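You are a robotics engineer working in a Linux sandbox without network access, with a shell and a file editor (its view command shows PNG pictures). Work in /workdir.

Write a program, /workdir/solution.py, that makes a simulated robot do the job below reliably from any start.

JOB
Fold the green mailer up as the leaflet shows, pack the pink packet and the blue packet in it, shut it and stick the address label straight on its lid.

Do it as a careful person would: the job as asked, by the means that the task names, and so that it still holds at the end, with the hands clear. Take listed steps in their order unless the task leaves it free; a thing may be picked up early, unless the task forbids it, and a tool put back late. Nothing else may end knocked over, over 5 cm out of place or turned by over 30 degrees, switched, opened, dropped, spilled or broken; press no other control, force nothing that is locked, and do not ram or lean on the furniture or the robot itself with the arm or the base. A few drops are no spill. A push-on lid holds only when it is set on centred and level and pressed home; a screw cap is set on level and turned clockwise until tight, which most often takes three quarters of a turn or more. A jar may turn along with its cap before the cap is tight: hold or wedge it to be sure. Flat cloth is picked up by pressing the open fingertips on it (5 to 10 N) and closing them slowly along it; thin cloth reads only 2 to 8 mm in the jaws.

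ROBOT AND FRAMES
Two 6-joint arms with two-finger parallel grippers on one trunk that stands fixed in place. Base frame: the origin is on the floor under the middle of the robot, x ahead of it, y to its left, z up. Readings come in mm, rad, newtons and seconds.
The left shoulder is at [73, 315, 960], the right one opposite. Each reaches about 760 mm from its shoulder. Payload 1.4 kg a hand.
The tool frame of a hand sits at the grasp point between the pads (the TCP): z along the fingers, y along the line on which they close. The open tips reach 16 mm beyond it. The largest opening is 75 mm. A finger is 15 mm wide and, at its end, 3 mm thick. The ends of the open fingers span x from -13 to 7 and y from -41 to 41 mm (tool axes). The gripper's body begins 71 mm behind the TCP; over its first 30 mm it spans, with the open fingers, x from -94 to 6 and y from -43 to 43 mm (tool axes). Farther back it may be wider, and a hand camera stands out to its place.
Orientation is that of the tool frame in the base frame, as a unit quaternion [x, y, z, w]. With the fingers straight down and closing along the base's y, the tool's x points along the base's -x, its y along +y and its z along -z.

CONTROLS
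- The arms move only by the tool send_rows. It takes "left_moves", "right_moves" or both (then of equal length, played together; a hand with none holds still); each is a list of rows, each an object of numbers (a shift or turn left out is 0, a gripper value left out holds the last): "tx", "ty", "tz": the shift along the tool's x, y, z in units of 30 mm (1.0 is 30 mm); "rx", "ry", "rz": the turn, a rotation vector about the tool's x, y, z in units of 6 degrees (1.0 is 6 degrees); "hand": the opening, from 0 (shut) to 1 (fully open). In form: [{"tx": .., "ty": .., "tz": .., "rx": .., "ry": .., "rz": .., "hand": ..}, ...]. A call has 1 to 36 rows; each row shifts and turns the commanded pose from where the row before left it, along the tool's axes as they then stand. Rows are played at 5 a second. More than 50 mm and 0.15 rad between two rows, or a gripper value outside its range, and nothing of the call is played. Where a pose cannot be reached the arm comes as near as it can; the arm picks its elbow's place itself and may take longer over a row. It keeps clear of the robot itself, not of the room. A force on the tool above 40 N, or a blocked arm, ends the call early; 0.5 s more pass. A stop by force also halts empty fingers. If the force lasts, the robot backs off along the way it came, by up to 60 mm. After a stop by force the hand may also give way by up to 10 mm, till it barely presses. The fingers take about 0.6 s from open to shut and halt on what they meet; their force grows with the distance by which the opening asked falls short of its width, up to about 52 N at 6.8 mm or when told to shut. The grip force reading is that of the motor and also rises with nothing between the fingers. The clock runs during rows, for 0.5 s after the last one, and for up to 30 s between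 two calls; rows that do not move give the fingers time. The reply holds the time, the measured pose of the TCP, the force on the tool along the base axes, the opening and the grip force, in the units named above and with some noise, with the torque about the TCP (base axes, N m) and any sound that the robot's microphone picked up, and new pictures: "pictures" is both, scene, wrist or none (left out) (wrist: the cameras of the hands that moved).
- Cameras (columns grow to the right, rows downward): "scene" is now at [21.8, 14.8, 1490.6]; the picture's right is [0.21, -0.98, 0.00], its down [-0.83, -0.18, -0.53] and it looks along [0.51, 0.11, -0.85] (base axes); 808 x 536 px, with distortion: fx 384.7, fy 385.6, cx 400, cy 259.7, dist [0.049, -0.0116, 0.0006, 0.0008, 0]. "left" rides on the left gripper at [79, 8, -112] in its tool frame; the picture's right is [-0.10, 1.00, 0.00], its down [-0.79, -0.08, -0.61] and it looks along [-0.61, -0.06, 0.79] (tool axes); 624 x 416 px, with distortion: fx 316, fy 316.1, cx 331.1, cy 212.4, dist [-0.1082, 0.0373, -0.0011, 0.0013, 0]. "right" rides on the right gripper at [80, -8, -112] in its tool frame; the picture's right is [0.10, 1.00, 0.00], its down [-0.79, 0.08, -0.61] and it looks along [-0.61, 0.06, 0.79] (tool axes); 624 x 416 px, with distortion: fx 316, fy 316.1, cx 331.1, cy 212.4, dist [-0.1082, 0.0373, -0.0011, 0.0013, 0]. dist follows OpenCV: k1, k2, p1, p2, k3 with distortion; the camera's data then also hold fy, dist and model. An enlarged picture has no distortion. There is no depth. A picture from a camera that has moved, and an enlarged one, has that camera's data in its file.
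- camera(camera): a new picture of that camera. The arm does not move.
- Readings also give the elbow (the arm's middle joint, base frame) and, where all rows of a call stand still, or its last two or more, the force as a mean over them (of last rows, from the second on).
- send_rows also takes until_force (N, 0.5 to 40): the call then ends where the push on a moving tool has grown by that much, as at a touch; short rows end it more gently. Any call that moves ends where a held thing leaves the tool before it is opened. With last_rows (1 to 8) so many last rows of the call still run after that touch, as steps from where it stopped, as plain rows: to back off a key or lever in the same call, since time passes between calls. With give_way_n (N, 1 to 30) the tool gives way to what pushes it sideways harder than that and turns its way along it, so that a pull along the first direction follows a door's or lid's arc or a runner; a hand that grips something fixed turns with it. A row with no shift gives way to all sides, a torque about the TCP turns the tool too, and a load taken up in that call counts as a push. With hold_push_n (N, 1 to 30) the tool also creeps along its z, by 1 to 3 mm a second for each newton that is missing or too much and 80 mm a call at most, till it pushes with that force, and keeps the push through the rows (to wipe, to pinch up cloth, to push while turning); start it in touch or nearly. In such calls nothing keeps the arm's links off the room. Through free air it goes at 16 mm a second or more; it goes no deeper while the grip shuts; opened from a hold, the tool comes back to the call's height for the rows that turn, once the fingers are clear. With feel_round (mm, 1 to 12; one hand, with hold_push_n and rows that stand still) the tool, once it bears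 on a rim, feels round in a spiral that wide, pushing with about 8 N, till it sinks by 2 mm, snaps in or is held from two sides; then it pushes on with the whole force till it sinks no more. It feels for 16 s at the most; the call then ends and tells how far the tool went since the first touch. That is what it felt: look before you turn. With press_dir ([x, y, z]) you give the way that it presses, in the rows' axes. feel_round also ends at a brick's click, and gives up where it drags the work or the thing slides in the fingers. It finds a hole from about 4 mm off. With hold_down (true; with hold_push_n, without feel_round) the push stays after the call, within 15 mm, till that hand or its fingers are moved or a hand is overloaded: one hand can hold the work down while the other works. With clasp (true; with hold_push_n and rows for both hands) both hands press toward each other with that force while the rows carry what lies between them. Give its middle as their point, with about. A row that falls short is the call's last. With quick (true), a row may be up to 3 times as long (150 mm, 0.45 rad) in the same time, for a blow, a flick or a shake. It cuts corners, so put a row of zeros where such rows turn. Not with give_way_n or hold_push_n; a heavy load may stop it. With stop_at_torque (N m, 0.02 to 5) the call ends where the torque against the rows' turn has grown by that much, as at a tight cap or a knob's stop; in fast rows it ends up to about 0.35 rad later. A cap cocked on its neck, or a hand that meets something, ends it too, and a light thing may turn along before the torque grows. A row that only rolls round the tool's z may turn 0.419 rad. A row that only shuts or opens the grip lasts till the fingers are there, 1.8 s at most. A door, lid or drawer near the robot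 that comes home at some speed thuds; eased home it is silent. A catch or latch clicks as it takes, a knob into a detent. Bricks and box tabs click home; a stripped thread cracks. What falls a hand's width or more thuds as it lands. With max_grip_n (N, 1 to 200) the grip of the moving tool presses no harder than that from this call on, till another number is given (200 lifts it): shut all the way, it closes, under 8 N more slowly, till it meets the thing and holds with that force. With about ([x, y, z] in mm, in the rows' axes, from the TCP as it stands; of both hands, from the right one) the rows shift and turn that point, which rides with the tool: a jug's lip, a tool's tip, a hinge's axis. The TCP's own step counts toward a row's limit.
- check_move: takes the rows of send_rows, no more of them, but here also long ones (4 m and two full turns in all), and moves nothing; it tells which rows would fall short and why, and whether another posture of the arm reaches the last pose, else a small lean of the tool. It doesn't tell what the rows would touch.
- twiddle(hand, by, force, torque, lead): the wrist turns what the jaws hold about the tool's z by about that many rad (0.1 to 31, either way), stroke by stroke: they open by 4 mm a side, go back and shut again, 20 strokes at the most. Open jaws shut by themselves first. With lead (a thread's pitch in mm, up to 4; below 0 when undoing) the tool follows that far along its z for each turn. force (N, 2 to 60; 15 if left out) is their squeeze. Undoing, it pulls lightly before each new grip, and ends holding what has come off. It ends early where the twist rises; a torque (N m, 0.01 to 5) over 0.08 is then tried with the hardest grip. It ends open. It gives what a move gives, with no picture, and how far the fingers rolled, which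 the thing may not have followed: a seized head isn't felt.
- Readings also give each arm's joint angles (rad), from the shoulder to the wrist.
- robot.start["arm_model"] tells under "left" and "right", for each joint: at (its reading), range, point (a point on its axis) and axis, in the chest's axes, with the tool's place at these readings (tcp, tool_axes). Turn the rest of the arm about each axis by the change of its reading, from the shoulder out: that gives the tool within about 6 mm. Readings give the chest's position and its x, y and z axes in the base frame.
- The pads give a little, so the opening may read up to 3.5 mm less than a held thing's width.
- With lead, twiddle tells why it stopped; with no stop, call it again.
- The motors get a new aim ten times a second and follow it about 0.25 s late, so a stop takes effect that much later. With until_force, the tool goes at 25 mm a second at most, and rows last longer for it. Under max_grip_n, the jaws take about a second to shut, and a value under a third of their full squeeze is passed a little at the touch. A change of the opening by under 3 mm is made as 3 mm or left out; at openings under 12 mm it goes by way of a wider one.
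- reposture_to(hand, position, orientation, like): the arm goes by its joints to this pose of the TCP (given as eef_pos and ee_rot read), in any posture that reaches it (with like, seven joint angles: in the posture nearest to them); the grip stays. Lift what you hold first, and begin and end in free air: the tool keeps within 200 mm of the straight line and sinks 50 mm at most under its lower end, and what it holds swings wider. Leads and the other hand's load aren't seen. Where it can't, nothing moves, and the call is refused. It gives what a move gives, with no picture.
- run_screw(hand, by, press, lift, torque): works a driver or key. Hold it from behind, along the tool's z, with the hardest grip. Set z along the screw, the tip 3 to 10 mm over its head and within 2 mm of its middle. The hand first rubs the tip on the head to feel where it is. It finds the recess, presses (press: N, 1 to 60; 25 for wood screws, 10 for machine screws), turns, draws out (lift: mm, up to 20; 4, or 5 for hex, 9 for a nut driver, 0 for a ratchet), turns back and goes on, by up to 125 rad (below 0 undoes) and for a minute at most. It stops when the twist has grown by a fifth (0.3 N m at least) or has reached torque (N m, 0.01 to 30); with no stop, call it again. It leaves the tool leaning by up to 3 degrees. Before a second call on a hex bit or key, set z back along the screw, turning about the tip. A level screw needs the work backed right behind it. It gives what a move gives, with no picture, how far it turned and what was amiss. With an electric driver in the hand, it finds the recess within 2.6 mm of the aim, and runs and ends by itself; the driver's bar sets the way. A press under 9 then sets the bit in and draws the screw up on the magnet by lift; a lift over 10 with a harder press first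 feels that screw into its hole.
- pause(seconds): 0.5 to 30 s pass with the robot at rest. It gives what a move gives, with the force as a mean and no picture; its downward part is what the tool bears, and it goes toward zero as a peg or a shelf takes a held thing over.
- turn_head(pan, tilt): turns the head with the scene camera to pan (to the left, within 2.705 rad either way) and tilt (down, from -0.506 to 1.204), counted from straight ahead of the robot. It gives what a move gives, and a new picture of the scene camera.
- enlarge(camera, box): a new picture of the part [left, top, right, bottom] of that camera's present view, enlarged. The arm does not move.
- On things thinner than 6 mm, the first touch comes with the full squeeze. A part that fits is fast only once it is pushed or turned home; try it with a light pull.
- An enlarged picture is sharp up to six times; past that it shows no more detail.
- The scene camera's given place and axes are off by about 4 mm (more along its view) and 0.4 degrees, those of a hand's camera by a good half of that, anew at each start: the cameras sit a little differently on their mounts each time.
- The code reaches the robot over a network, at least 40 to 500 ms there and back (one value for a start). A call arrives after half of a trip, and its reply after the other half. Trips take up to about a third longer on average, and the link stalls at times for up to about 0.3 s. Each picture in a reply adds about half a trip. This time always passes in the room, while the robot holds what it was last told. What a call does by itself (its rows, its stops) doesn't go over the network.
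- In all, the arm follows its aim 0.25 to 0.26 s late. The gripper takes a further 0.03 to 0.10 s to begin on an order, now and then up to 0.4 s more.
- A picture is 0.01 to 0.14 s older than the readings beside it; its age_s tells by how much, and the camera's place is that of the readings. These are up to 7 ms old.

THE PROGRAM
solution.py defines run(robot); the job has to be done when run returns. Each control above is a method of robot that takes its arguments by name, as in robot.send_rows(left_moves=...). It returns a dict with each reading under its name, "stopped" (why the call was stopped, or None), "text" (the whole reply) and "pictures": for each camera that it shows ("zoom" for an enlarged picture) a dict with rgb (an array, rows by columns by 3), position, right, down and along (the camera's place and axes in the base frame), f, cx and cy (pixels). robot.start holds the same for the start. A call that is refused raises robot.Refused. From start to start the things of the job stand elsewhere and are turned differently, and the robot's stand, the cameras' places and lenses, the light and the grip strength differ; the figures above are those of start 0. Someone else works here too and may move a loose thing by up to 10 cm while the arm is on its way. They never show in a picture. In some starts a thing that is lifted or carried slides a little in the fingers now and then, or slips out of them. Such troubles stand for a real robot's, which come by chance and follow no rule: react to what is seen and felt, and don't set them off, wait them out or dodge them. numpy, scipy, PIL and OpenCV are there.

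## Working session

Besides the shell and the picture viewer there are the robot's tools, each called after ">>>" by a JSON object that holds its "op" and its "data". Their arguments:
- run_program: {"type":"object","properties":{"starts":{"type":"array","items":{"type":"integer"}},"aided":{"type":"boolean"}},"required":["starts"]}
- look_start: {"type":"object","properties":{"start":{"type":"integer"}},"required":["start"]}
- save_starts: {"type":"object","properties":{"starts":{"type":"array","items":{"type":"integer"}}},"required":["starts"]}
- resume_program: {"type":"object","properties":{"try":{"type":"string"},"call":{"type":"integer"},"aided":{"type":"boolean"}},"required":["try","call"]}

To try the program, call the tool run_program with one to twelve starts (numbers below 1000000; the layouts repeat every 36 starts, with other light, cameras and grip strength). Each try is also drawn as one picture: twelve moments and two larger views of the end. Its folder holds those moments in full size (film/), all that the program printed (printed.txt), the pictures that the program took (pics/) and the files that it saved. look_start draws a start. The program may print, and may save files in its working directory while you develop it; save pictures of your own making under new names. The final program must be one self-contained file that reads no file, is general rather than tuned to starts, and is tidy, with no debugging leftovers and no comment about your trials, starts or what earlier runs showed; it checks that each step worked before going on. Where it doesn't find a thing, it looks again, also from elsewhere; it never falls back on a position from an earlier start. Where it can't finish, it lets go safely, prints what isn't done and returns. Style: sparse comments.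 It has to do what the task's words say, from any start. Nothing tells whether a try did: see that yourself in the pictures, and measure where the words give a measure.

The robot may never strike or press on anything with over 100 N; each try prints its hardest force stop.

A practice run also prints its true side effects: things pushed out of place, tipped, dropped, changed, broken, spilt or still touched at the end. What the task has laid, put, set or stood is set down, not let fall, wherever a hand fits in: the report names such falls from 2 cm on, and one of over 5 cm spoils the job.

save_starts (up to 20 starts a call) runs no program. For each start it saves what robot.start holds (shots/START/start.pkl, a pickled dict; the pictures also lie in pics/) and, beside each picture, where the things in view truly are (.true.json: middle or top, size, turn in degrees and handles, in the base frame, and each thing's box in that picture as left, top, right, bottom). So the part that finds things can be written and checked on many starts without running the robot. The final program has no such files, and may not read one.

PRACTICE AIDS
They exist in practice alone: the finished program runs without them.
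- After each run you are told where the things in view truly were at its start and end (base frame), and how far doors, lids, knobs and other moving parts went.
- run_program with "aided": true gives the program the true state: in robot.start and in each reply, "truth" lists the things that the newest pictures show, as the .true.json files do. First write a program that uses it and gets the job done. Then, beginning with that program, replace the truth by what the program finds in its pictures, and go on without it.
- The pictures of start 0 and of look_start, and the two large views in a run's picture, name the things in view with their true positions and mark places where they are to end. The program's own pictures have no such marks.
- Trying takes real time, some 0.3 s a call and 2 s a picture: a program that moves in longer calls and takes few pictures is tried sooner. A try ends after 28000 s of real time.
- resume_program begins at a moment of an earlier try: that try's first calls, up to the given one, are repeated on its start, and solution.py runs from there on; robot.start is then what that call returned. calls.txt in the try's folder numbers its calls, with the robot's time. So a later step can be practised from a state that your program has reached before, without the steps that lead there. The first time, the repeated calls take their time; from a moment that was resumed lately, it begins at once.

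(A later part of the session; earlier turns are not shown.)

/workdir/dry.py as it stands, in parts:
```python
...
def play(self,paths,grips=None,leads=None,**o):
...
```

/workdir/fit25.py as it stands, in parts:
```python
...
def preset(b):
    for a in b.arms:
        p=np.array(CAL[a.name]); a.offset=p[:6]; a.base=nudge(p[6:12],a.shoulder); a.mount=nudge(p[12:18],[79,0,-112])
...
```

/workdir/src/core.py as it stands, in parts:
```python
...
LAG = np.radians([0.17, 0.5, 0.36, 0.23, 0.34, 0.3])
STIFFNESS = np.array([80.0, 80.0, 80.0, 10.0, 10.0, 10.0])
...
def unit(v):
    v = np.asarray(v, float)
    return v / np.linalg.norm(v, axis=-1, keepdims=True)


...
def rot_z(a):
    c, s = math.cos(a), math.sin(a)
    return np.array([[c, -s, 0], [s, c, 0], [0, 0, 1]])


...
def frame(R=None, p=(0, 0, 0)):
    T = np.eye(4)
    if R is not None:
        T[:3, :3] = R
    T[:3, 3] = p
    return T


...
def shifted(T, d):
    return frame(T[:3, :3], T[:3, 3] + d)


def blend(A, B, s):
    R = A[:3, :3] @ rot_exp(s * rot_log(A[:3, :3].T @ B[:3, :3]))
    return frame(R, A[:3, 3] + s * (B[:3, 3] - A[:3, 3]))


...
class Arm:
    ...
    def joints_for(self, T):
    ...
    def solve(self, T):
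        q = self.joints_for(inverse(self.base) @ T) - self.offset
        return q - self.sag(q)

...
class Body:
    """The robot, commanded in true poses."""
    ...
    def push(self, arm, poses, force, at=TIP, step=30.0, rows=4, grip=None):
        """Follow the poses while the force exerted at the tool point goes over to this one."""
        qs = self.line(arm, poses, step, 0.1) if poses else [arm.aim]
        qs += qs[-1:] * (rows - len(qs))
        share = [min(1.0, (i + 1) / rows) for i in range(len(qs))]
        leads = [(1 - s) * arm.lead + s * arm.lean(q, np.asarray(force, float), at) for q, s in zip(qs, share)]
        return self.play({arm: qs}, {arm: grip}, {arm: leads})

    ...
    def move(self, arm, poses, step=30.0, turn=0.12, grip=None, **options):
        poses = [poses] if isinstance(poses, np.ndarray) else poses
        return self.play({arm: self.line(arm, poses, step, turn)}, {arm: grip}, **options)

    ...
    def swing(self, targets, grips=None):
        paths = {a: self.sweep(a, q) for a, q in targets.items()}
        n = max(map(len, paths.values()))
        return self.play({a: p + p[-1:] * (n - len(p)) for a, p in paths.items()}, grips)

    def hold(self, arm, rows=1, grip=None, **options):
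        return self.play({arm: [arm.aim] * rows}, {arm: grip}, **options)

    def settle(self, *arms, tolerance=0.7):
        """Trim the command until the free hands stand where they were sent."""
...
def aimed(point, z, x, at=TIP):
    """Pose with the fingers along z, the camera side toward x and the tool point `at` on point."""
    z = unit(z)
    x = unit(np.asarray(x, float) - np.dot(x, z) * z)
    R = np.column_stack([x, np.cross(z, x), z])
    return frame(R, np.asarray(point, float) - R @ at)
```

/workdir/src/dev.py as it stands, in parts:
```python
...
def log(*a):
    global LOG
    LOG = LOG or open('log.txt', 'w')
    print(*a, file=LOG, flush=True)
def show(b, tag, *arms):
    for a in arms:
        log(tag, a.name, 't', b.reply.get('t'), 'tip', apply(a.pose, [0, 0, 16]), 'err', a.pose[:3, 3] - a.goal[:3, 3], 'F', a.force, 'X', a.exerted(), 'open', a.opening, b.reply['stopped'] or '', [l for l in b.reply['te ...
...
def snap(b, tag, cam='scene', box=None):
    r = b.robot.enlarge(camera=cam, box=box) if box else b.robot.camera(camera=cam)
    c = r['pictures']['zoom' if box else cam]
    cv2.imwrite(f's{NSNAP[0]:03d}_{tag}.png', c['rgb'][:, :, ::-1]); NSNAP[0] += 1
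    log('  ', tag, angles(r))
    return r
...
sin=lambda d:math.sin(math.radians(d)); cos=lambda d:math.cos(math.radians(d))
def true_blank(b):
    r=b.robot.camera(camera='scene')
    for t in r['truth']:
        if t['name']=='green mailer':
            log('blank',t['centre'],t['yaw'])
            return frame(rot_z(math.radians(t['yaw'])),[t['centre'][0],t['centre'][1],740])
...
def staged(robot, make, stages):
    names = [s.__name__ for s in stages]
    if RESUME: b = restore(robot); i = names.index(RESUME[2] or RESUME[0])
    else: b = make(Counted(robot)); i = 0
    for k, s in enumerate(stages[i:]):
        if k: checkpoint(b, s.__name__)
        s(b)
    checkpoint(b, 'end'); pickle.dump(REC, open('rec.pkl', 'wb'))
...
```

```bash
cd /workdir && cat src/blank.py src/dev.py src/cal25.py src/e7.py && cat build.py && cat dry.py
```

```text
def mirrored(points):
    return [(-u, v) for u, v in points][::-1]


def symmetric(points):
    return points + mirrored(points)


def blank_panels():
    """Panels by name: parent, a point on the crease, the direction away from it, and the outline."""
    ear = [(85.4, 62.7), (136, 62.7), (139.5, 65.6), (139.5, 104.3), (115.3, 118), (85.4, 120.5)]
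    panels = {
        "base": (None, (0, 0), (0, 0), symmetric([(88.5, -59), (88.5, 59)])),
        "front": ("base", (0, -59), (0, -1),
                  symmetric([(5.2, -113.1), (9.1, -117), (10.5, -122.2), (85.4, -122.2), (85.4, -59)])),
        "back": ("base", (0, 59), (0, 1), symmetric([(85.4, 59), (85.4, 122)])),
        "lid": ("back", (0, 122), (0, 1), symmetric([(77.3, 122), (77.3, 236.4)])),
        "tuck": ("lid", (0, 236.4), (0, 1),
                 symmetric([(72, 236.4), (72, 271.5), (70.2, 279.8), (65.8, 286.9), (59, 291.8), (50.5, 293.4)])),
    }
    right = {
        "front ear": ("front", 85.4, [(u, -v) for u, v in ear][::-1]),
        "back ear": ("back", 85.4, ear),
        "wing": ("lid", 77.3, [(77.3, 124), (93.7, 130.8), (104, 138.4), (117, 152.8), (130.7, 173.5),
                               (130.7, 211.6), (77.3, 229.6)]),
        "outer": ("base", 88.5, [(88.5, -60.1), (151.3, -60.1), (151.3, 60.1), (88.5, 60.1)]),
        "top": ("outer", 151.3, [(151.3, -56.1), (158, -56.1), (158, 56.1), (151.3, 56.1)]),
        "inner": ("top", 158, [(158, -56), (219.1, -53), (219.1, 53), (158, 56)]),
    }
    for s in (1, -1):
        for name, (parent, u, outline) in right.items():
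            parent = (parent, s) if parent in right else parent
            panels[name, s] = (parent, (s * u, 0), (s, 0), outline if s > 0 else mirrored(outline))
    return panels


PANELS = blank_panels()
CARD = 3.0


def folded(angles):
    """Each panel's move from its place in the flat blank, for crease angles in degrees."""
    poses = {}
    for name, (parent, point, away, _) in PANELS.items():
        turn = math.radians(angles.get(name, 0.0)) * np.array([away[1], -away[0], 0])
        own = nudge(np.r_[0, 0, 0, turn], np.r_[point, CARD / 2])
        poses[name] = poses[parent] @ own if parent else own
    return poses
import pickle, base64, sys
np.set_printoptions(precision=1, suppress=True, linewidth=170)
LOG = None
def log(*a):
    global LOG
    LOG = LOG or open('log.txt', 'w')
    print(*a, file=LOG, flush=True)
def show(b, tag, *arms):
    for a in arms:
        log(tag, a.name, 't', b.reply.get('t'), 'tip', apply(a.pose, [0, 0, 16]), 'err', a.pose[:3, 3] - a.goal[:3, 3], 'F', a.force, 'X', a.exerted(), 'open', a.opening, b.reply['stopped'] or '', [l for l in b.reply['text'].split('\n') if 'sound' in l or 'heard' in l or 'click' in l] or '')
SHORT = lambda n: ''.join(w[0] for w in n.split()[2:-1]) + n.split()[-1][:3]
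def angles(r):
    o = []
    for t in r.get('truth', []):
        if 'now' in t and abs(t['now'])>.5: o.append(f"{SHORT(t['name'])}={t['now']:.0f}")
        if t['name'] == 'green mailer': o.insert(0, f"{t['centre']} {t['yaw']} tilt {t['tilt']}")
    return ' '.join(o)
NSNAP = [0]
def snap(b, tag, cam='scene', box=None):
    r = b.robot.enlarge(camera=cam, box=box) if box else b.robot.camera(camera=cam)
    c = r['pictures']['zoom' if box else cam]
    cv2.imwrite(f's{NSNAP[0]:03d}_{tag}.png', c['rgb'][:, :, ::-1]); NSNAP[0] += 1
    log('  ', tag, angles(r))
    return r
_take = Body.take
def take(self, reply):
    odd = [l for l in reply['text'].split('\n') if not l.startswith(('t:', 'left_', 'right_', 'chest', 'head pan', 'taken')) and not ('joints allow' in l and '[0.0,' not in l and ' 0.0]' not in l and '-0.0]' not in l) and 'times;' not in l]
    if odd: log('!!', reply.get('t'), ' | '.join(odd)[:400])
    _take(self, reply)
    for a in self.arms:
        if a.sent is not None and a.name+'_ft_torque' in reply: REC.append((a.name, reply['t'], a.joints_for(a.sent), a.q, a.force, np.array(reply[a.name+'_ft_torque'])))
    return reply
REC=[]
Body.take = take
sin=lambda d:math.sin(math.radians(d)); cos=lambda d:math.cos(math.radians(d))
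def true_blank(b):
    r=b.robot.camera(camera='scene')
    for t in r['truth']:
        if t['name']=='green mailer':
            log('blank',t['centre'],t['yaw'])
            return frame(rot_z(math.radians(t['yaw'])),[t['centre'][0],t['centre'][1],740])
import io, zlib
class Counted:
    def __init__(self, robot, n=0): self._r, self._n = robot, n; self.start, self.Refused = robot.start, robot.Refused
    def __getattr__(self, name):
        f = getattr(self._r, name)
        def call(**k):
            self._n += 1
            return f(**k)
        return call
class _P(pickle.Pickler):
    def persistent_id(self, o):
        if isinstance(o, Counted): return 'robot'
        if isinstance(o, type) and globals().get(o.__name__) is o and o.__module__ == Body.__module__: return o.__name__
def checkpoint(b, name):
    f = io.BytesIO(); keep = b.reply; b.reply = {k: v for k, v in keep.items() if k != 'pictures'}; _P(f).dump(b); b.reply = keep
    pickle.dump((b.robot._n, zlib.compress(f.getvalue())), open(f'ck_{name}.pkl', 'wb')); log('== ck', name, 'call', b.robot._n, 't', b.reply.get('t'))
def restore(robot):
    n, blob = pickle.loads(base64.b64decode(RESUME[1])); robot = Counted(robot, n)
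    class U(pickle.Unpickler):
        def persistent_load(self, k): return robot if k == 'robot' else globals()[k]
    return U(io.BytesIO(zlib.decompress(blob))).load()
def staged(robot, make, stages):
    names = [s.__name__ for s in stages]
    if RESUME: b = restore(robot); i = names.index(RESUME[2] or RESUME[0])
    else: b = make(Counted(robot)); i = 0
    for k, s in enumerate(stages[i:]):
        if k: checkpoint(b, s.__name__)
        s(b)
    checkpoint(b, 'end'); pickle.dump(REC, open('rec.pkl', 'wb'))
DRY=False
CAL={'left': [-0.0030519117538515255, 0.014566806192380774, -0.014395081122608953, -0.022264363153214076, -0.02933013940898483, -0.04249159485486987, -9.096757509497378, 2.0735108330327656, -1.7815188397179256, 0.0002206331142043561, -0.02010833000585454, 0.0030519217756951535, 0.2843578676149401, 0.4639066899944779, -3.305407114654704, 0.0010975998970572402, -0.0018436439030415663, -0.00014001750438530589], 'right': [0.006648172660228581, 0.009301360592267363, 0.006024101854230538, 0.06667583466278017, 0.03619329803889994, 0.059854713366353694, 15.35101330516578, -2.5566063359937505, -4.1487242719653, -0.0004237798329101193, -0.023703883759124956, 0.006648072223902304, 0.7186472847456206, -0.18232342214369843, -2.5764494758312604, -0.0019208113423070914, -0.0060560884004466475, 0.00044552063915297624]}
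def preset(b):
    for a in b.arms:
        p=np.array(CAL[a.name]); a.offset=p[:6]; a.base=nudge(p[6:12],a.shoulder); a.mount=nudge(p[12:18],[79,0,-112])
def make(robot):
    b=Body(robot); preset(b); b.angles={}; return b
def both(b,TL,TR,n): b.play({a:[a.solve(blend(a.goal,T,(i+1)/n)) for i in range(n)] for a,T in zip(b.arms,(TL,TR))})
def along(heading,pitch):
    """fingers' direction and camera side for a hand pitched toward heading (mailer frame, 0=+u)"""
    return [cos(heading)*sin(pitch),sin(heading)*sin(pitch),-cos(pitch)],[-cos(heading),-sin(heading),0]
def drag(b):
    L,R=b.arms
    HL=aimed([-70,30,3],[sin(35),0,-cos(35)],[0,-1,0]); HR=aimed([70,30,3],[-sin(35),0,-cos(35)],[0,-1,0])
    b.B=B=frame(rot_z(-math.pi/2),[390,-8.6,740])
    b.swing({L:L.solve(shifted(B@HL,[0,0,60])),R:R.solve(shifted(B@HR,[0,0,60]))},{L:0,R:0})
    both(b,shifted(B@HL,[0,0,-12]),shifted(B@HR,[0,0,-12]),8)
    B2=shifted(B,[50,0,0])
    both(b,shifted(B2@HL,[0,0,-12]),shifted(B2@HR,[0,0,-12]),8)
    both(b,shifted(B2@HL,[0,0,80]),shifted(B2@HR,[0,0,80]),8)
    b.B=shifted(B,[25,0,0]); b.B=true_blank(b)
def pin(b,a,H,force):
    b.swing({a:a.solve(shifted(H,[0,0,45]))},{a:0}); b.move(a,shifted(H,[0,0,4])); b.settle(a)
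    b.push(a,[H],[0,0,-force]); show(b,'pin',a)
def unpin(b,a,up=60):
    b.push(a,[],[0,0,0],rows=3); b.move(a,shifted(a.goal,[0,0,up]))
def base_lift(b):
    L,R=b.arms; B=b.B; P=[1,21,14.5]
    E=lambda v,w,t:B@aimed([22,v,w],[0,sin(t),-cos(t)],[1,0,0],P)
    b.swing({R:R.solve(E(-134,50,0))},{R:40/75})
    pin(b,L,B@aimed([22,100,3],*along(15,42)),14)
    for N,top,step in((5,26,2),):
        b.move(R,E(-132,8,2)); b.settle(R); b.push(R,[E(-130,0,2)],[0,0,-1.5],P)
        b.push(R,[E(-122,0,2)],[N,0,-1.5],P); show(b,'in',R)
        def A(a): return E(59-118*cos(a)-63*cos(1.33*a),118*sin(a)+63*sin(1.33*a),2-a*.6)
        for a0,a1 in((0,8),(8,16),(16,22),(22,28)):
            b.push(R,[A(a) for a in np.arange(a0+1,a1+.1,1)],[N*cos(a1),0,1.2-N*sin(a1)],P); show(b,'up',R); snap(b,'up','right')
        b.push(R,[A(a) for a in(24,20,16,12)],[1,0,0],P); b.push(R,[E(-140,40,0)],[0,0,0],P); snap(b,'off','right')
    unpin(b,L); snap(b,'free')
def run(robot): staged(robot,make,[drag,base_lift])
"""build.py part... [@RUN:checkpoint[:stage]]"""
import sys,glob,base64,pickle
parts=[a for a in sys.argv[1:] if a[0]!='@']; res=[a for a in sys.argv[1:] if a[0]=='@']
s='\n\n'.join(open(f'src/{n}.py').read() for n in parts)
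if 'dev' in parts:
    r=None
    if res:
        run,ck,*st=res[0][1:].split(':'); d=glob.glob(f'runs/{int(run):03d}_*')[0]; raw=open(f'{d}/ck_{ck}.pkl','rb').read()
        r=(ck,base64.b64encode(raw).decode(),st[0] if st else None); print('resume',d,'call',pickle.loads(raw)[0])
    s+=f'\nRESUME={r!r}\n'
open('solution.py','w').write(s)
"""dry.py [out.png]: runs solution.py's stages on a kinematic stand-in; reports reach / clearances, draws marked poses."""
import sys,pickle,numpy as np,cv2,os
from scipy.spatial import ConvexHull,cKDTree
G={'__name__':'sol'}; exec(open('/workdir/solution.py').read(),G); globals().update({k:v for k,v in G.items() if k not in('__name__',)})
def box(x0,x1,y0,y1,z0,z1): return np.array([[x,y,z] for x in(x0,x1) for y in(y0,y1) for z in(z0,z1)],float)
def cyl(p,q,r):
    p,q=np.array(p,float),np.array(q,float); d=unit(q-p); a=unit(np.cross(d,[.3,.5,.8])); c=np.cross(d,a)
    return np.array([e+r*(np.cos(t)*a+np.sin(t)*c) for e in(p,q) for t in np.arange(12)*np.pi/6])
def pieces(a,q,grip):
    T=a.true_pose(q); o=grip*37.5; P={}
    for s in(1,-1): P['finger%+d'%s]=np.array([[x,s*(o+y),14.5] for x in(-5,6.5) for y in(0,2.5)]+[[x,s*(o+y),z] for x in(-89,24) for y in(0,30) for z in(-50,)]+[[x,s*(o+y),-68] for x in(-89,10) for y in(0,30)])
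    P['body']=box(-94,10,-43,43,-101,-68); P['motor']=cyl([-44,0,-100],[-44,0,-200],35)
    P['camera']=box(62,102,-22+8*a.side,22+8*a.side,-135,-100); P['bracket']=box(-10,70,-8,8,-140,-125)
    P={k:apply(T,v) for k,v in P.items()}
    j=apply(a.base,a.links(q+a.offset)[1]); P['wrist']=cyl(j[2],j[3],42); P['fore']=cyl(j[1],j[2],42)
    return P
def cloud(V,n=150):
    h=ConvexHull(V); tri=V[h.simplices]; ar=np.linalg.norm(np.cross(tri[:,1]-tri[:,0],tri[:,2]-tri[:,0]),axis=1)
    r=np.random.default_rng(0); k=r.choice(len(tri),n,p=ar/ar.sum()); w=r.dirichlet([.5,.5,.5],n)
    return np.r_[V,np.einsum('ij,ijk->ik',w,tri[k])],h.equations
def sep(A,Bq): return (A@Bq[:,:3].T+Bq[:,3]).max(1).min()
def panel_clouds(B,ang):
    out={}
    for n,T in folded(ang).items():
        o=np.array(PANELS[n][3],float); lo,hi=o.min(0),o.max(0)
        g=np.array([(u,v) for u in np.arange(lo[0],hi[0],5) for v in np.arange(lo[1],hi[1],5) if cv2.pointPolygonTest(o.astype(np.float32),(u,v),False)>=0])
        e=np.concatenate([np.linspace(p,q,int(np.linalg.norm(q-p)/3)+2) for p,q in zip(o,np.roll(o,1,0))])
        p=np.r_[g.reshape(-1,2),e]; out[n]=apply(B@T,np.c_[p,np.full(len(p),1.5)])
    return out
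SHOTS=[]; WORST={}
def draw(b,tag):
    B=getattr(b,'B',None); ang=getattr(b,'angles',{}); polys=[]
    for n,T in folded(ang).items():
        o=np.array(PANELS[n][3],float); polys.append((apply(B@T,np.c_[o,np.full(len(o),1.5)]),(70,170,70)))
    for a,col in zip(b.arms,((200,140,90),(90,140,220))):
        for k,V in pieces(a,a.aim,a.grip).items():
            if k=='fore': continue
            h=ConvexHull(V)
            for s,e in zip(h.simplices,h.equations): polys.append((V[s],tuple(float(c*(.65+.35*e[:3]@[-.4,.3,.85])) for c in col)))
    ims=[]
    for right,up in(((0,-1,0),(1,0,0)),((0,-1,0),(0,0,1)),((1,0,0),(0,0,1))):
        right,up=np.array(right),np.array(up); near=np.cross(right,up); im=np.full((330,400,3),245,np.uint8); c=B[:3,3]+[30,0,110]
        for V,col in sorted(polys,key=lambda p:(p[0]@near).mean()):
            p=np.c_[200+(V-c)@right*.8,190-(V-c)@up*.8].round().astype(np.int32); cv2.fillPoly(im,[p],col)
            if len(V)>3: cv2.polylines(im,[p],True,(0,70,0),2)
        ims.append(im)
    cv2.putText(ims[0],tag,(4,16),0,.55,(0,0,0)); SHOTS.append(np.hstack(ims))
def report(b,tag,*arms):
    B=getattr(b,'B',None); s=f'{tag}: '+' '.join(f'{k}={v[0]:.2f}({v[1]})' if k.startswith('slack') else f'{k}={v[0]:.0f}({v[1]})' for k,v in WORST.items()); WORST.clear()
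    if B is not None and hasattr(b,'angles'):
        pc=panel_clouds(B,b.angles)
        for a in b.arms:
            for k,V in pieces(a,a.aim,a.grip).items():
                eq=ConvexHull(V).equations
                for n,p in pc.items():
                    d=sep(p,eq)-1.5
                    if d<4 and not(k.startswith('finger') and n=='base'): s+=f' [{a.name[0]}.{k}~{n}:{d:.0f}]'.replace("'","")
    print(s)
    if B is not None and any(tag.startswith(w) for w in sys.argv[1:]): draw(b,tag)
def worst(k,v,who):
    if k not in WORST or v<WORST[k][0]: WORST[k]=(v,who)
def play(self,paths,grips=None,leads=None,**o):
    n=len(next(iter(paths.values()))); grips={a:g if np.ndim(g) else [g]*n for a,g in(grips or{}).items()}
    for i in range(n):
        for a,qs in paths.items():
            r=self.rows(a,[qs[i]],[grips.get(a,[None]*n)[i]],[(leads or{}).get(a,[a.lead]*n)[i]])[0]; a.q=a.aim; a.opening=a.grip*75
            d=30*np.linalg.norm([r['tx'],r['ty'],r['tz']]); t=np.radians(6)*np.linalg.norm([r['rx'],r['ry'],r['rz']])
            if d>49 or t>.147: print('ROW TOO LONG',d,t)
            q=a.aim+a.lead; sl=np.minimum(q-Q_LOW,Q_HIGH-q); sl[2]=min(sl[2],q[2]-.4); worst('slack'+a.name[0].upper(),sl.min(),sl.argmin()+1)
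        if i%2 and i<n-1: continue
        P=[pieces(a,a.aim,a.grip) for a in self.arms]
        for a,p in zip(self.arms,P):
            for k,V in p.items():
                worst('table',V[6 if k.startswith('finger') and 0 else 0:,2].min()-740 if not k.startswith('finger') else V[8//2:,2].min()-740,a.name[0]+'.'+k)
                m=V[(V[:,2]<910)&(V[:,2]>840)&(abs(V[:,1])<470)]
                if len(m): worst('plate',m[:,0].min()-160,a.name[0]+'.'+k)
        for lead in(0,1):
            P=[pieces(a,a.aim+lead*a.lead,a.grip) for a in self.arms]
            for k1,V1 in P[0].items():
                for k2,V2 in P[1].items():
                    if np.linalg.norm(V1.mean(0)-V2.mean(0))>260: continue
                    (c1,e1),(c2,e2)=cloud(V1,60),cloud(V2,60); worst('hands',min(sep(c1,e2),sep(c2,e1)),k1+'/'+k2)
    return True
class Fake:
    start=pickle.load(open('/workdir/shots/25/start.pkl','rb')); Refused=Exception
    def __getattr__(s,n): return lambda **k:s.start
G['Body'].play=play; G['Body'].settle=lambda *a,**k:None
G['show']=report; G['snap']=lambda *a,**k:{'truth':[]}; G['log']=lambda *a:None; G['checkpoint']=lambda b,n:report(b,'== '+n); G['DRY']=True
G['true_blank']=lambda b:b.B
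os.chdir('/workdir/tmp')
try: G['run'](Fake())
finally:
    if SHOTS: cv2.imwrite('/workdir/tmp/a.png',np.vstack(SHOTS))
```

```bash
cd /workdir && cat last.sh && cat mont.py && ls runs | tail -5 && ls runs/027_start25 && ls shots/25 shots/25/pics && cat shots/25/pics/000_scene.true.json | head -c 3500
```

```text
ls -dt runs/*/ | head -${1:-1} | tail -1
import sys,cv2,numpy as np,os
def mont(files,out,cols=3,w=620,gain=1.0,crop=None):
    ims=[]
    for f in files:
        im=cv2.imread(f)
        if crop: im=im[crop[1]:crop[3],crop[0]:crop[2]]
        h=int(w*im.shape[0]/im.shape[1]) if not ims else ims[0].shape[0]
        im=cv2.resize(im,(w,h),interpolation=cv2.INTER_AREA if w<im.shape[1] else cv2.INTER_CUBIC)
        if gain!=1: im=(255*(im/255.)**(1/gain)).astype(np.uint8)
        cv2.putText(im,os.path.basename(f)[:-4],(4,14),0,.5,(0,255,255),1); ims.append(im)
    while len(ims)%cols: ims.append(ims[0]*0)
    cv2.imwrite(out,np.vstack([np.hstack(ims[i:i+cols]) for i in range(0,len(ims),cols)]))
if __name__=='__main__':
    import argparse
    p=argparse.ArgumentParser(); p.add_argument('files',nargs='+'); p.add_argument('-o',default='tmp/a.png'); p.add_argument('-c',type=int,default=3); p.add_argument('-w',type=int,default=520); p.add_argument('-g',type=float,default=1.4); p.add_argument('--crop',type=int,nargs=4)
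    a=p.parse_args(); mont(a.files,a.o,a.c,a.w,a.g,a.crop)
023_start25
024_start25
025_start25
026_start25
027_start25
calls.txt
ck_end.pkl
film
film.png
log.txt
pics
printed.txt
rec.pkl
s000_top.png
s001_again.png
s002_top.png
s003_dwell.png
s004_top.png
s005_full.png
s006_top.png
s007_hard.png
s008_open60.png
s009_rest.png
s010_open30.png
s011_rest.png
s012_open5.png
s013_rest.png
solution.py
shots/25:
pics
start.pkl

shots/25/pics:
000_left.json
000_left.png
000_left.true.json
000_right.json
000_right.png
000_right.true.json
000_scene.json
000_scene.png
000_scene.true.json
{"time_s": 0.0, "things": [{"name": "green mailer", "centre": [390.0, -9.0, 742.0], "size": [176.0, 118.0, 3.0], "yaw": -90.0, "tilt": 0, "foot_top_z": [740.0, 743.0], "box": [354, 268, 437, 320]}, {"name": "pink packet", "centre": [367.0, 291.0, 749.0], "size": [82.0, 50.0, 18.0], "yaw": -114.0, "tilt": 0, "foot_top_z": [740.0, 758.0], "box": [231, 294, 279, 326]}, {"name": "green mailer inside", "top": [394.0, -9.0, 743.0], "size": [132.0, 91.0], "yaw": -90.0}, {"name": "blue packet", "centre": [596.0, 221.0, 749.0], "size": [82.0, 50.0, 18.0], "yaw": 99.0, "tilt": 0, "foot_top_z": [740.0, 758.0], "box": [304, 223, 312, 230]}, {"name": "address label", "centre": [543.0, -362.0, 815.0], "size": [100.0, 92.0, 0.0], "yaw": -86.0, "tilt": 0, "foot_top_z": [814.0, 816.0], "box": [519, 195, 575, 230]}, {"name": "green mailer right front ear", "centre": [301.0, -120.0, 742.0], "handles": [[305.0, -141.0, 742.0]], "moves": "turns", "axis": [-1.0, 0.0, 0.0], "pivot": [299.0, -94.0, 742.0], "now": -0.0, "shut_open": [90.0, 0.0], "box": [435, 315, 464, 343]}, {"name": "green mailer right outer wall", "centre": [390.0, -129.0, 742.0], "moves": "turns", "axis": [-1.0, 0.0, 0.0], "pivot": [390.0, -97.0, 742.0],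 "now": 0.0, "shut_open": [90.0, 0.0], "box": [431, 265, 467, 316]}, {"name": "green mailer right wall top", "centre": [390.0, -163.0, 742.0], "moves": "turns", "axis": [-1.0, 0.0, 0.0], "pivot": [390.0, -160.0, 742.0], "now": -0.0, "shut_open": [90.0, 0.0], "box": [459, 267, 468, 313]}, {"name": "green mailer right inner wall", "centre": [390.0, -198.0, 742.0], "handles": [[390.0, -221.0, 742.0]], "moves": "turns", "axis": [-1.0, 0.0, 0.0], "pivot": [390.0, -167.0, 742.0], "now": -0.0, "shut_open": [90.0, 0.0], "box": [462, 267, 497, 313]}, {"name": "green mailer front wall", "centre": [300.0, -9.0, 742.0], "moves": "turns", "axis": [0.0, 1.0, 0.0], "pivot": [331.0, -9.0, 742.0], "now": -0.0, "shut_open": [90.0, 0.0], "box": [355, 315, 439, 349]}, {"name": "green mailer left front ear", "centre": [301.0, 102.0, 742.0], "handles": [[305.0, 123.0, 742.0]], "moves": "turns", "axis": [1.0, 0.0, 0.0], "pivot": [299.0, 76.0, 742.0], "now": 0.0, "shut_open": [90.0, 0.0], "box": [329, 321, 356, 348]}, {"name": "green mailer right back ear", "centre": [479.0, -120.0, 742.0], "handles": [[475.0, -140.0, 742.0]], "moves": "turns", "axis": [-1.0, 0.0, 0.0], "pivot": [481.0, -93.0, 742.0], "now": -0.0, "shut_open": [90.0, 0.0], "box": [427, 246, 453, 267]}, {"name": "green mailer left wall top", "centre": [390.0, 146.0, 742.0], "moves": "turns", "axis": [1.0, 0.0, 0.0], "pivot": [390.0, 143.0, 742.0], "now": -0.0, "shut_open": [90.0, 0.0], "box": [321, 273, 327, 320]}, {"name": "green mailer left outer wall", "centre": [390.0, 111.0, 742.0], "moves": "turns", "axis": [1.0, 0.0, 0.0], "pivot": [390.0, 80.0, 742.0], "now": 0.0, "shut_open": [90.0, 0.0], "box": [324, 271, 355, 322]}, {"name": "green mailer left inner wall", "centre": [390.0, 181.0, 742.0], "handles": [[390.0, 204.0, 742.0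]], "moves": "turns", "axis": [1.0, 0.0, 0.0], "pivot": [390.0, 150.0, 742.0], "now": -0.0, "shut_open": [90.0, 0.0], "box": [292, 273, 324, 320]}, {"name": "green mailer back wall", "centre": [481.0, -8.0, 742.0], "moves": "turns", "axis": [0.0, -1.0, 0.0], "pivot": [449.0, -9.0, 742.0], "now": -0.1, "shut_open": [90.0, 0.0], "box": [356, 244, 431, 271]}]}
```

View /workdir/shots/25/pics/000_scene.png

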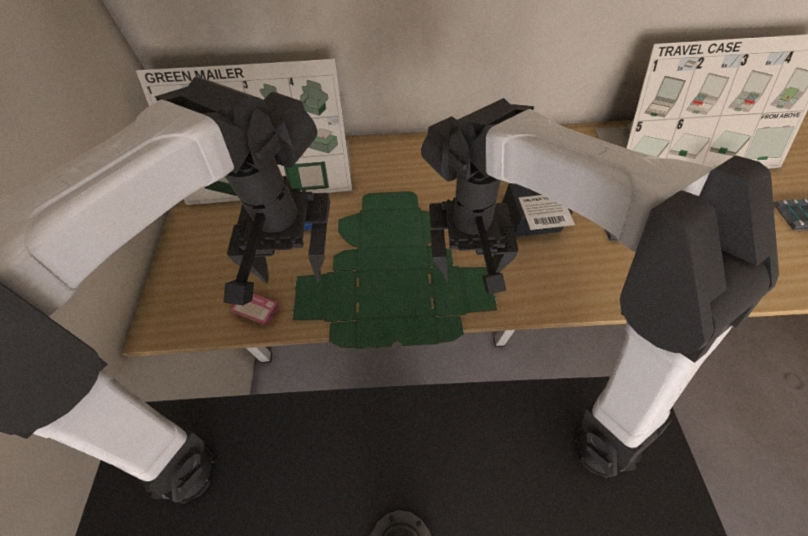

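```bash
cd /workdir && cat > src/ex.py <<'EOF'
def make(robot):
    b=Body(robot); preset(b); b.angles={}; return b
def both(b,TL,TR,n): b.play({a:[a.solve(blend(a.goal,T,(i+1)/n)) for i in range(n)] for a,T in zip(b.arms,(TL,TR))})
def along(heading,pitch):
    """fingers' direction and camera side for a hand pitched toward heading (mailer frame, 0=+u)"""
    return [cos(heading)*sin(pitch),sin(heading)*sin(pitch),-cos(pitch)],[-cos(heading),-sin(heading),0]
def drag(b):
    L,R=b.arms
    HL=aimed([-70,30,3],[sin(35),0,-cos(35)],[0,-1,0]); HR=aimed([70,30,3],[-sin(35),0,-cos(35)],[0,-1,0])
    b.B=B=frame(rot_z(-math.pi/2),[390,-8.6,740])
    b.swing({L:L.solve(shifted(B@HL,[0,0,60])),R:R.solve(shifted(B@HR,[0,0,60]))},{L:0,R:0})
    both(b,shifted(B@HL,[0,0,-12]),shifted(B@HR,[0,0,-12]),8)
    B2=shifted(B,[50,0,0])
    both(b,shifted(B2@HL,[0,0,-12]),shifted(B2@HR,[0,0,-12]),8)
    both(b,shifted(B2@HL,[0,0,80]),shifted(B2@HR,[0,0,80]),8)
    b.B=shifted(B,[25,0,0]); b.B=true_blank(b)
def pin(b,a,H,force,grip=0):
    b.swing({a:a.solve(shifted(H,[0,0,45]))},{a:grip}); b.move(a,shifted(H,[0,0,4])); b.settle(a)
    b.push(a,[H],[0,0,-force]); show(b,'pin',a)
def unpin(b,a,up=60):
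    b.push(a,[],[0,0,0],rows=3); b.move(a,shifted(a.goal,[0,0,up]))
def watcher(b,a,eye,target,up=(0,0,1)):
    """put the hand camera at eye looking at target (mailer frame)"""
    C=np.array([79,8*a.side,-112.]); look=unit([-.61,-.06*a.side,.79]); down=unit([-.79,-.08*a.side,-.61]); down=unit(down-look*(down@look))
    d=unit(np.subtract(target,eye)); dn=-unit(np.array(up,float)-d*(d@up))
    Rm=np.column_stack([d,dn,np.cross(d,dn)])@np.column_stack([look,down,np.cross(look,down)]).T
    return b.B@frame(Rm,np.array(eye)-Rm@C)
def wrench(a):
    """force and torque exerted about the tip from joint trail"""
    tau=(a.joints_for(a.sent)-a.q-LAG*a.way)*STIFFNESS
    return tau
EOF
cat > src/e8.py <<'EOF'
def edge(b):
    L,R=b.arms; B=b.B
    b.swing({L:L.solve(B@aimed([-200,-40,130],*along(0,10)))},{L:1})
    IN=[1,-35,14.5]
    E=lambda t,w=3,v=-55.5:B@aimed([45,v,w],[0,-sin(t),-cos(t)],[1,0,0],IN)
    b.swing({R:R.solve(E(-3,45))},{R:1}); b.move(R,E(-3,8)); b.settle(R); show(b,'above',R)
    b.push(R,[E(-3)],[0,0,-18],[1,-22,14.5]); show(b,'down',R); snap(b,'down','right')
    b.hold(R,5,0,max_grip_n=8); show(b,'shut',R); snap(b,'shut','right')
    for a0,a1 in((-3,5),(5,15),(15,30),(30,45)):
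        b.push(R,[E(t) for t in np.arange(a0+2,a1+.1,2)],[0,0,-16],IN); show(b,'up',R); log(wrench(R)); snap(b,'up','right')
    snap(b,'up','left')
    b.hold(R,3,1); b.push(R,[],[0,0,0],rows=3); b.move(R,E(45,50)); snap(b,'free','right');snap(b,'free')
def run(robot): staged(robot,make,[drag,edge])
EOF
python3 build.py core blank dev cal25 ex e8 && python3 dry.py
```

```text
== edge: slackL=0.18(4) slackR=0.38(4) table=27(l.finger+1) hands=114(finger-1/finger-1) plate=149(r.camera)
above: slackL=0.57(4) table=67(r.finger+1) plate=93(r.finger+1) hands=64(finger-1/finger+1) slackR=0.85(4)
down: slackR=1.00(4) table=62(r.finger+1) plate=116(r.body) hands=70(body/wrist)
shut: slackR=1.00(4) table=64(r.finger+1) plate=116(r.body) hands=70(body/wrist) [r.finger+1~front:-2] [r.finger-1~front:-1]
up: slackR=0.86(4) table=66(r.finger+1) plate=119(r.body) hands=70(body/wrist) [r.finger+1~front:3] [r.finger-1~front:3]
up: slackR=0.69(4) table=67(r.finger-1) plate=136(r.body) hands=63(body/fore)
up: slackR=0.42(4) table=62(r.finger-1) plate=149(r.body) hands=53(body/fore)Traceback (most recent call last):
  File "/workdir/dry.py", line 91, in <module>
    try: G['run'](Fake())
         ~~~~~~~~^^^^^^^^
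  File "<string>", line 477, in run
  File "<string>", line 421, in staged
  File "<string>", line 474, in edge
  File "<string>", line 243, in push
  File "<string>", line 258, in line
sol.Failed: the right arm does not reach
```

```bash
cd /workdir && sed -i 's/(30,45))/(30,38))/; s/E(45,50)/E(30,50)/' src/e8.py && python3 build.py core blank dev cal25 ex e8 && python3 dry.py | tail -2
```

```text
up: slackR=0.21(4) table=57(r.finger-1) plate=175(l.finger-1) hands=51(finger+1/fore)
== end: slackR=0.02(4) table=34(r.finger-1) plate=143(r.finger+1) hands=51(body/wrist)
```

>>> {"op": "run_program", "data": {"starts": [25], "aided": true}}

```text
start 25: the program ran to its end; ended at 42 s after 29 calls; force stops 0; side effects: none; picture: runs/028_start25/film.png
truly, at the start (base frame, mm): green mailer middle [390.0, -9.0, 742.0], turned -90.0 degrees; pink packet middle [367.0, 291.0, 749.0], turned -114.0 degrees; green mailer inside top [394.0, -9.0, 743.0], turned -90.0 degrees; blue packet middle [596.0, 221.0, 749.0], turned 99.0 degrees; address label middle [543.0, -362.0, 815.0], turned -86.0 degrees; green mailer right front ear middle [301.0, -120.0, 742.0], turned to -0.0 degrees (shut 90.0, open 0.0); green mailer right outer wall middle [390.0, -129.0, 742.0], turned to 0.0 degrees (shut 90.0, open 0.0); green mailer right wall top middle [390.0, -163.0, 742.0], turned to -0.0 degrees (shut 90.0, open 0.0); green mailer right inner wall middle [390.0, -198.0, 742.0], turned to -0.0 degrees (shut 90.0, open 0.0); green mailer front wall middle [300.0, -9.0, 742.0], turned to -0.0 degrees (shut 90.0, open 0.0); green mailer left front ear middle [301.0, 102.0, 742.0], turned to 0.0 degrees (shut 90.0, open 0.0); green mailer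 right back ear middle [479.0, -120.0, 742.0], turned to -0.0 degrees (shut 90.0, open 0.0); green mailer left wall top middle [390.0, 146.0, 742.0], turned to -0.0 degrees (shut 90.0, open 0.0); green mailer left outer wall middle [390.0, 111.0, 742.0], turned to 0.0 degrees (shut 90.0, open 0.0); green mailer left inner wall middle [390.0, 181.0, 742.0], turned to -0.0 degrees (shut 90.0, open 0.0); green mailer back wall middle [481.0, -8.0, 742.0], turned to -0.1 degrees (shut 90.0, open 0.0)
truly, at the end (base frame, mm): green mailer middle [441.0, 7.0, 742.0], turned -93.0 degrees; pink packet middle [367.0, 291.0, 749.0], turned -114.0 degrees; green mailer inside top [445.0, 6.0, 743.0], turned -93.0 degrees; blue packet middle [596.0, 221.0, 749.0], turned 99.0 degrees; address label middle [543.0, -362.0, 815.0], turned -86.0 degrees; green mailer right front ear middle [346.0, -100.0, 742.0], turned to 0.1 degrees (shut 90.0, open 0.0); green mailer front wall middle [351.0, 11.0, 742.0], turned to 0.1 degrees (shut 90.0, open 0.0); green mailer right outer wall middle [435.0, -113.0, 742.0], turned to 0.0 degrees (shut 90.0, open 0.0); green mailer right wall top middle [433.0, -148.0, 742.0], turned to -0.0 degrees (shut 90.0, open 0.0); green mailer left inner wall middle [450.0, 196.0, 742.0], turned to 0.1 degrees (shut 90.0, open 0.0); green mailer left wall top middle [448.0, 161.0, 742.0], turned to 0.1 degrees (shut 90.0, open 0.0); green mailer left front ear middle [357.0, 122.0, 742.0], turned to 0.0 degrees (shut 90.0, open 0.0); green mailer left outer wall middle [446.0, 126.0, 742.0], turned to 0.2 degrees (shut 90.0, open 0.0); green mailer right inner wall middle [432.0, -182.0, 742.0], turned to -0.0 degrees (shut 90.0, open 0.0); green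 mailer right back ear middle [525.0, -109.0, 742.0], turned to 0.0 degrees (shut 90.0, open 0.0); green mailer back wall middle [531.0, 2.0, 742.0], turned to 0.0 degrees (shut 90.0, open 0.0)
truly, parts that move: green mailer right front ear turns from 90 (shut) to 0 (open) degrees: -0 at the start, -0 to 0.1 on the way, 0.1 at the end; green mailer right outer wall turns from 90 (shut) to 0 (open) degrees: 0 at the start, 0 to 0.1 on the way, 0 at the end; green mailer right wall top turns from 90 (shut) to 0 (open) degrees: -0 at the start, -0 to -0 on the way, -0 at the end; green mailer right inner wall turns from 90 (shut) to 0 (open) degrees: -0 at the start, -0 to -0 on the way, -0 at the end; green mailer front wall turns from 90 (shut) to 0 (open) degrees: -0 at the start, -0 to 0.1 on the way, 0.1 at the end; green mailer left front ear turns from 90 (shut) to 0 (open) degrees: 0 at the start, 0 to 0 on the way, 0 at the end; green mailer right back ear turns from 90 (shut) to 0 (open) degrees: -0 at the start, -0 to -0 on the way, 0 at the end; green mailer left wall top turns from 90 (shut) to 0 (open) degrees: -0 at the start, -0 to 0.1 on the way, 0.1 at the end
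```

```bash
cd /workdir && d=$(sh last.sh) && cat $d/log.txt && python3 mont.py $d/s000* $d/s001* $d/s002* $d/s003* $d/s006* $d/s008* -c 3 -w 500
```

```text
blank [421.0, -10.0, 742.0] -90.0
== ck edge call 5 t 9.2
above right t 20.7 tip [330.  -55.2 743.6] err [-0.5 -1.1 -1.1] F [-1.2 -1.  -0.2] X [ 0.2  0.1 -0.2] open 74.5  
down right t 22.1 tip [326.4 -56.2 736.8] err [-3.8 -2.1 -2.8] F [-0.3  2.3 18.3] X [ -1.4  -0.2 -19.2] open 74.5  
   down [421.0, -10.0, 742.0] -90.0 tilt 0
shut right t 28.8 tip [326.2 -56.1 736.7] err [-4.2 -1.9 -3. ] F [-1.4  0.9 17.4] X [ -1.3  -0.2 -19.8] open 69.4  
   shut [419.0, -10.0, 742.0] -90.0 tilt 0
up right t 30.9 tip [332.  -53.2 740.9] err [ 1.5  1.  -3.7] F [ 2.9  1.8 16.1] X [ -3.    0.2 -16. ] open 49.6  
[-0.2  5.4  3.3  0.  -0.8  0. ]
   up [417.0, -9.0, 742.0] -90.0 tilt 0
up right t 32.9 tip [340.8 -52.6 742.2] err [ 9.   1.4 -8.3] F [ 0.2 -1.2 12.4] X [ -3.3   0.5 -12.5] open 20.2  
[ 0.4  5.2  2.6 -0.2 -0.5  0. ]
   up [413.0, -9.0, 742.0] -91.0 tilt 0
up right t 35.2 tip [346.  -51.6 739.9] err [ 11.    2.4 -18.4] F [ 0.1 -0.9 10.1] X [-1.9  0.5 -8.2] open 0.0  
[ 0.1  5.2  0.5 -0.5 -0.1 -0.1]
   up [409.0, -9.0, 742.0] -91.0 tilt 0
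up right t 36.8 tip [350.3 -50.8 739.8] err [ 12.3   3.2 -22.8] F [-12.7 -10.2  16.3] X [-0.8  0.5 -6.9] open 0.0  
[-0.2  5.9 -1.1 -0.8 -0.1 -0.5]
   up [410.0, -8.0, 742.0] -91.0 tilt 0
   up [410.0, -8.0, 742.0] -91.0 tilt 0
!! 40.4 right joints allow a turn about the tool's z of: [0.0, -0.873]
   free [441.0, 7.0, 742.0] -93.0 tilt 0
   free [441.0, 7.0, 742.0] -93.0 tilt 0
== ck end call 29 t 41.4
```

View /workdir/tmp/a.png

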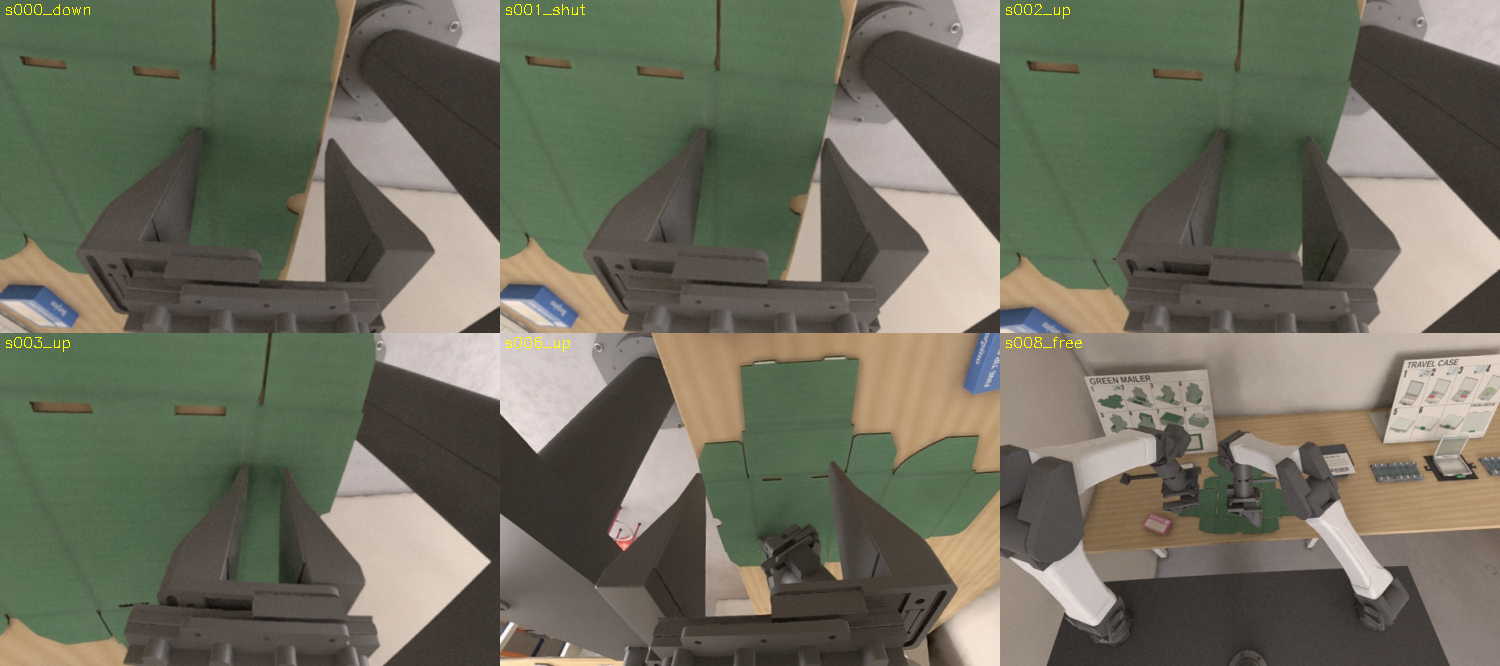

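```bash
cd /workdir && cat > src/e8.py <<'EOF'
def edge(b):
    L,R=b.arms; B=b.B
    o=72; IN=[1,-o/2-1,14.5]; OUT=[1,o/2,14.5]
    O=lambda t,v,w:B@aimed([45,v,w],[0,-sin(t),-cos(t)],[1,0,0],OUT)
    b.swing({R:R.solve(O(-8,-130,45))},{R:o/75}); b.move(R,O(-8,-130,5)); b.settle(R); show(b,'above',R)
    b.move(R,O(-8,-129,0)); b.settle(R); b.move(R,O(-8,-119,0),step=2);b.settle(R); show(b,'nudged',R); snap(b,'nudged','right')
    E=lambda t,w=3:B@aimed([45,-119+o+1,w],[0,-sin(t),-cos(t)],[1,0,0],IN)
    b.move(R,E(-2.5),turn=.02); b.settle(R)
    b.push(R,[E(-2.5)],[0,0,-16],IN); show(b,'down',R); snap(b,'down','right')
    b.hold(R,5,0,max_grip_n=8); show(b,'shut',R); snap(b,'shut','right')
    for a0,a1 in((-2,2),(2,6),(6,14),(14,26)):
        b.push(R,[E(t) for t in np.arange(a0+1,a1+.1,1)],[0,0,-16],IN); show(b,'up',R); log(wrench(R)); snap(b,'up','right')
    b.hold(R,3,1); b.push(R,[],[0,0,0],rows=3); b.move(R,E(10,50)); snap(b,'free','right')
def run(robot): staged(robot,make,[drag,edge])
EOF
python3 build.py core blank dev cal25 ex e8 && python3 dry.py | tail -2;  python3 build.py core blank dev cal25 ex e8 @28:edge
```

```text
up: slackR=0.45(4) table=64(r.finger-1) plate=153(r.body) hands=31(body/wrist)
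== end: slackR=0.33(4) table=48(r.finger-1) plate=117(r.finger+1) hands=26(finger-1/finger-1)
resume runs/028_start25 call 5
```

>>> {"op": "resume_program", "data": {"try": "runs/028_start25", "call": 5, "aided": true}}

```text
start 25: the program ran to its end; ended at 50 s after 31 calls; force stops 0; side effects: none; picture: runs/029_start25/film.png
truly, at the start (base frame, mm): green mailer middle [390.0, -9.0, 742.0], turned -90.0 degrees; pink packet middle [367.0, 291.0, 749.0], turned -114.0 degrees; green mailer inside top [394.0, -9.0, 743.0], turned -90.0 degrees; blue packet middle [596.0, 221.0, 749.0], turned 99.0 degrees; address label middle [543.0, -362.0, 815.0], turned -86.0 degrees; green mailer right front ear middle [301.0, -120.0, 742.0], turned to -0.0 degrees (shut 90.0, open 0.0); green mailer right outer wall middle [390.0, -129.0, 742.0], turned to 0.0 degrees (shut 90.0, open 0.0); green mailer right wall top middle [390.0, -163.0, 742.0], turned to -0.0 degrees (shut 90.0, open 0.0); green mailer right inner wall middle [390.0, -198.0, 742.0], turned to -0.0 degrees (shut 90.0, open 0.0); green mailer front wall middle [300.0, -9.0, 742.0], turned to -0.0 degrees (shut 90.0, open 0.0); green mailer left front ear middle [301.0, 102.0, 742.0], turned to 0.0 degrees (shut 90.0, open 0.0); green mailer right back ear middle [479.0, -120.0, 742.0], turned to -0.0 degrees (shut 90.0, open 0.0); green mailer left wall top middle [390.0, 146.0, 742.0], turned to -0.0 degrees (shut 90.0, open 0.0); green mailer left outer wall middle [390.0, 111.0, 742.0], turned to 0.0 degrees (shut 90.0, open 0.0); green mailer left inner wall middle [390.0, 181.0, 742.0], turned to -0.0 degrees (shut 90.0, open 0.0); green mailer back wall middle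 [481.0, -8.0, 742.0], turned to -0.1 degrees (shut 90.0, open 0.0)
truly, at the end (base frame, mm): green mailer middle [417.0, -10.0, 742.0], turned -90.0 degrees; pink packet middle [367.0, 291.0, 749.0], turned -114.0 degrees; green mailer inside top [421.0, -10.0, 743.0], turned -90.0 degrees; blue packet middle [596.0, 221.0, 749.0], turned 99.0 degrees; address label middle [543.0, -362.0, 815.0], turned -86.0 degrees; green mailer front wall middle [327.0, -10.0, 742.0], turned to 0.0 degrees (shut 90.0, open 0.0); green mailer right front ear middle [328.0, -121.0, 742.0], turned to 0.0 degrees (shut 90.0, open 0.0); green mailer left back ear middle [507.0, 101.0, 742.0], turned to 0.0 degrees (shut 90.0, open 0.0); green mailer left outer wall middle [417.0, 110.0, 742.0], turned to 0.0 degrees (shut 90.0, open 0.0); green mailer right outer wall middle [417.0, -130.0, 742.0], turned to 0.0 degrees (shut 90.0, open 0.0); green mailer back wall middle [508.0, -10.0, 742.0], turned to -0.0 degrees (shut 90.0, open 0.0); green mailer left wall top middle [417.0, 145.0, 742.0], turned to -0.0 degrees (shut 90.0, open 0.0); green mailer right wall top middle [417.0, -165.0, 742.0], turned to -0.0 degrees (shut 90.0, open 0.0); green mailer left inner wall middle [417.0, 179.0, 742.0], turned to -0.0 degrees (shut 90.0, open 0.0); green mailer left lid wing middle [598.0, 90.0, 742.0], turned to 0.0 degrees (shut 90.0, open 0.0); green mailer left front ear middle [328.0, 101.0, 742.0], turned to 0.0 degrees (shut 90.0, open 0.0)
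truly, parts that move: green mailer right front ear turns from 90 (shut) to 0 (open) degrees: -0 at the start, -0 to -0 on the way, 0 at the end; green mailer right outer wall turns from 90 (shut) to 0 (open) degrees: 0 at the start, 0 to 0.1 on the way, 0 at the end; green mailer right wall top turns from 90 (shut) to 0 (open) degrees: -0 at the start, -0 to -0 on the way, -0 at the end; green mailer right inner wall turns from 90 (shut) to 0 (open) degrees: -0 at the start, -0 to -0 on the way, -0 at the end; green mailer front wall turns from 90 (shut) to 0 (open) degrees: -0 at the start, -0 to 8 on the way, 0 at the end; green mailer left front ear turns from 90 (shut) to 0 (open) degrees: 0 at the start, 0 to 0 on the way, 0 at the end; green mailer right back ear turns from 90 (shut) to 0 (open) degrees: -0 at the start, -0 to -0 on the way, 0 at the end; green mailer left wall top turns from 90 (shut) to 0 (open) degrees: -0 at the start, -0 to -0 on the way, -0 at the end
```

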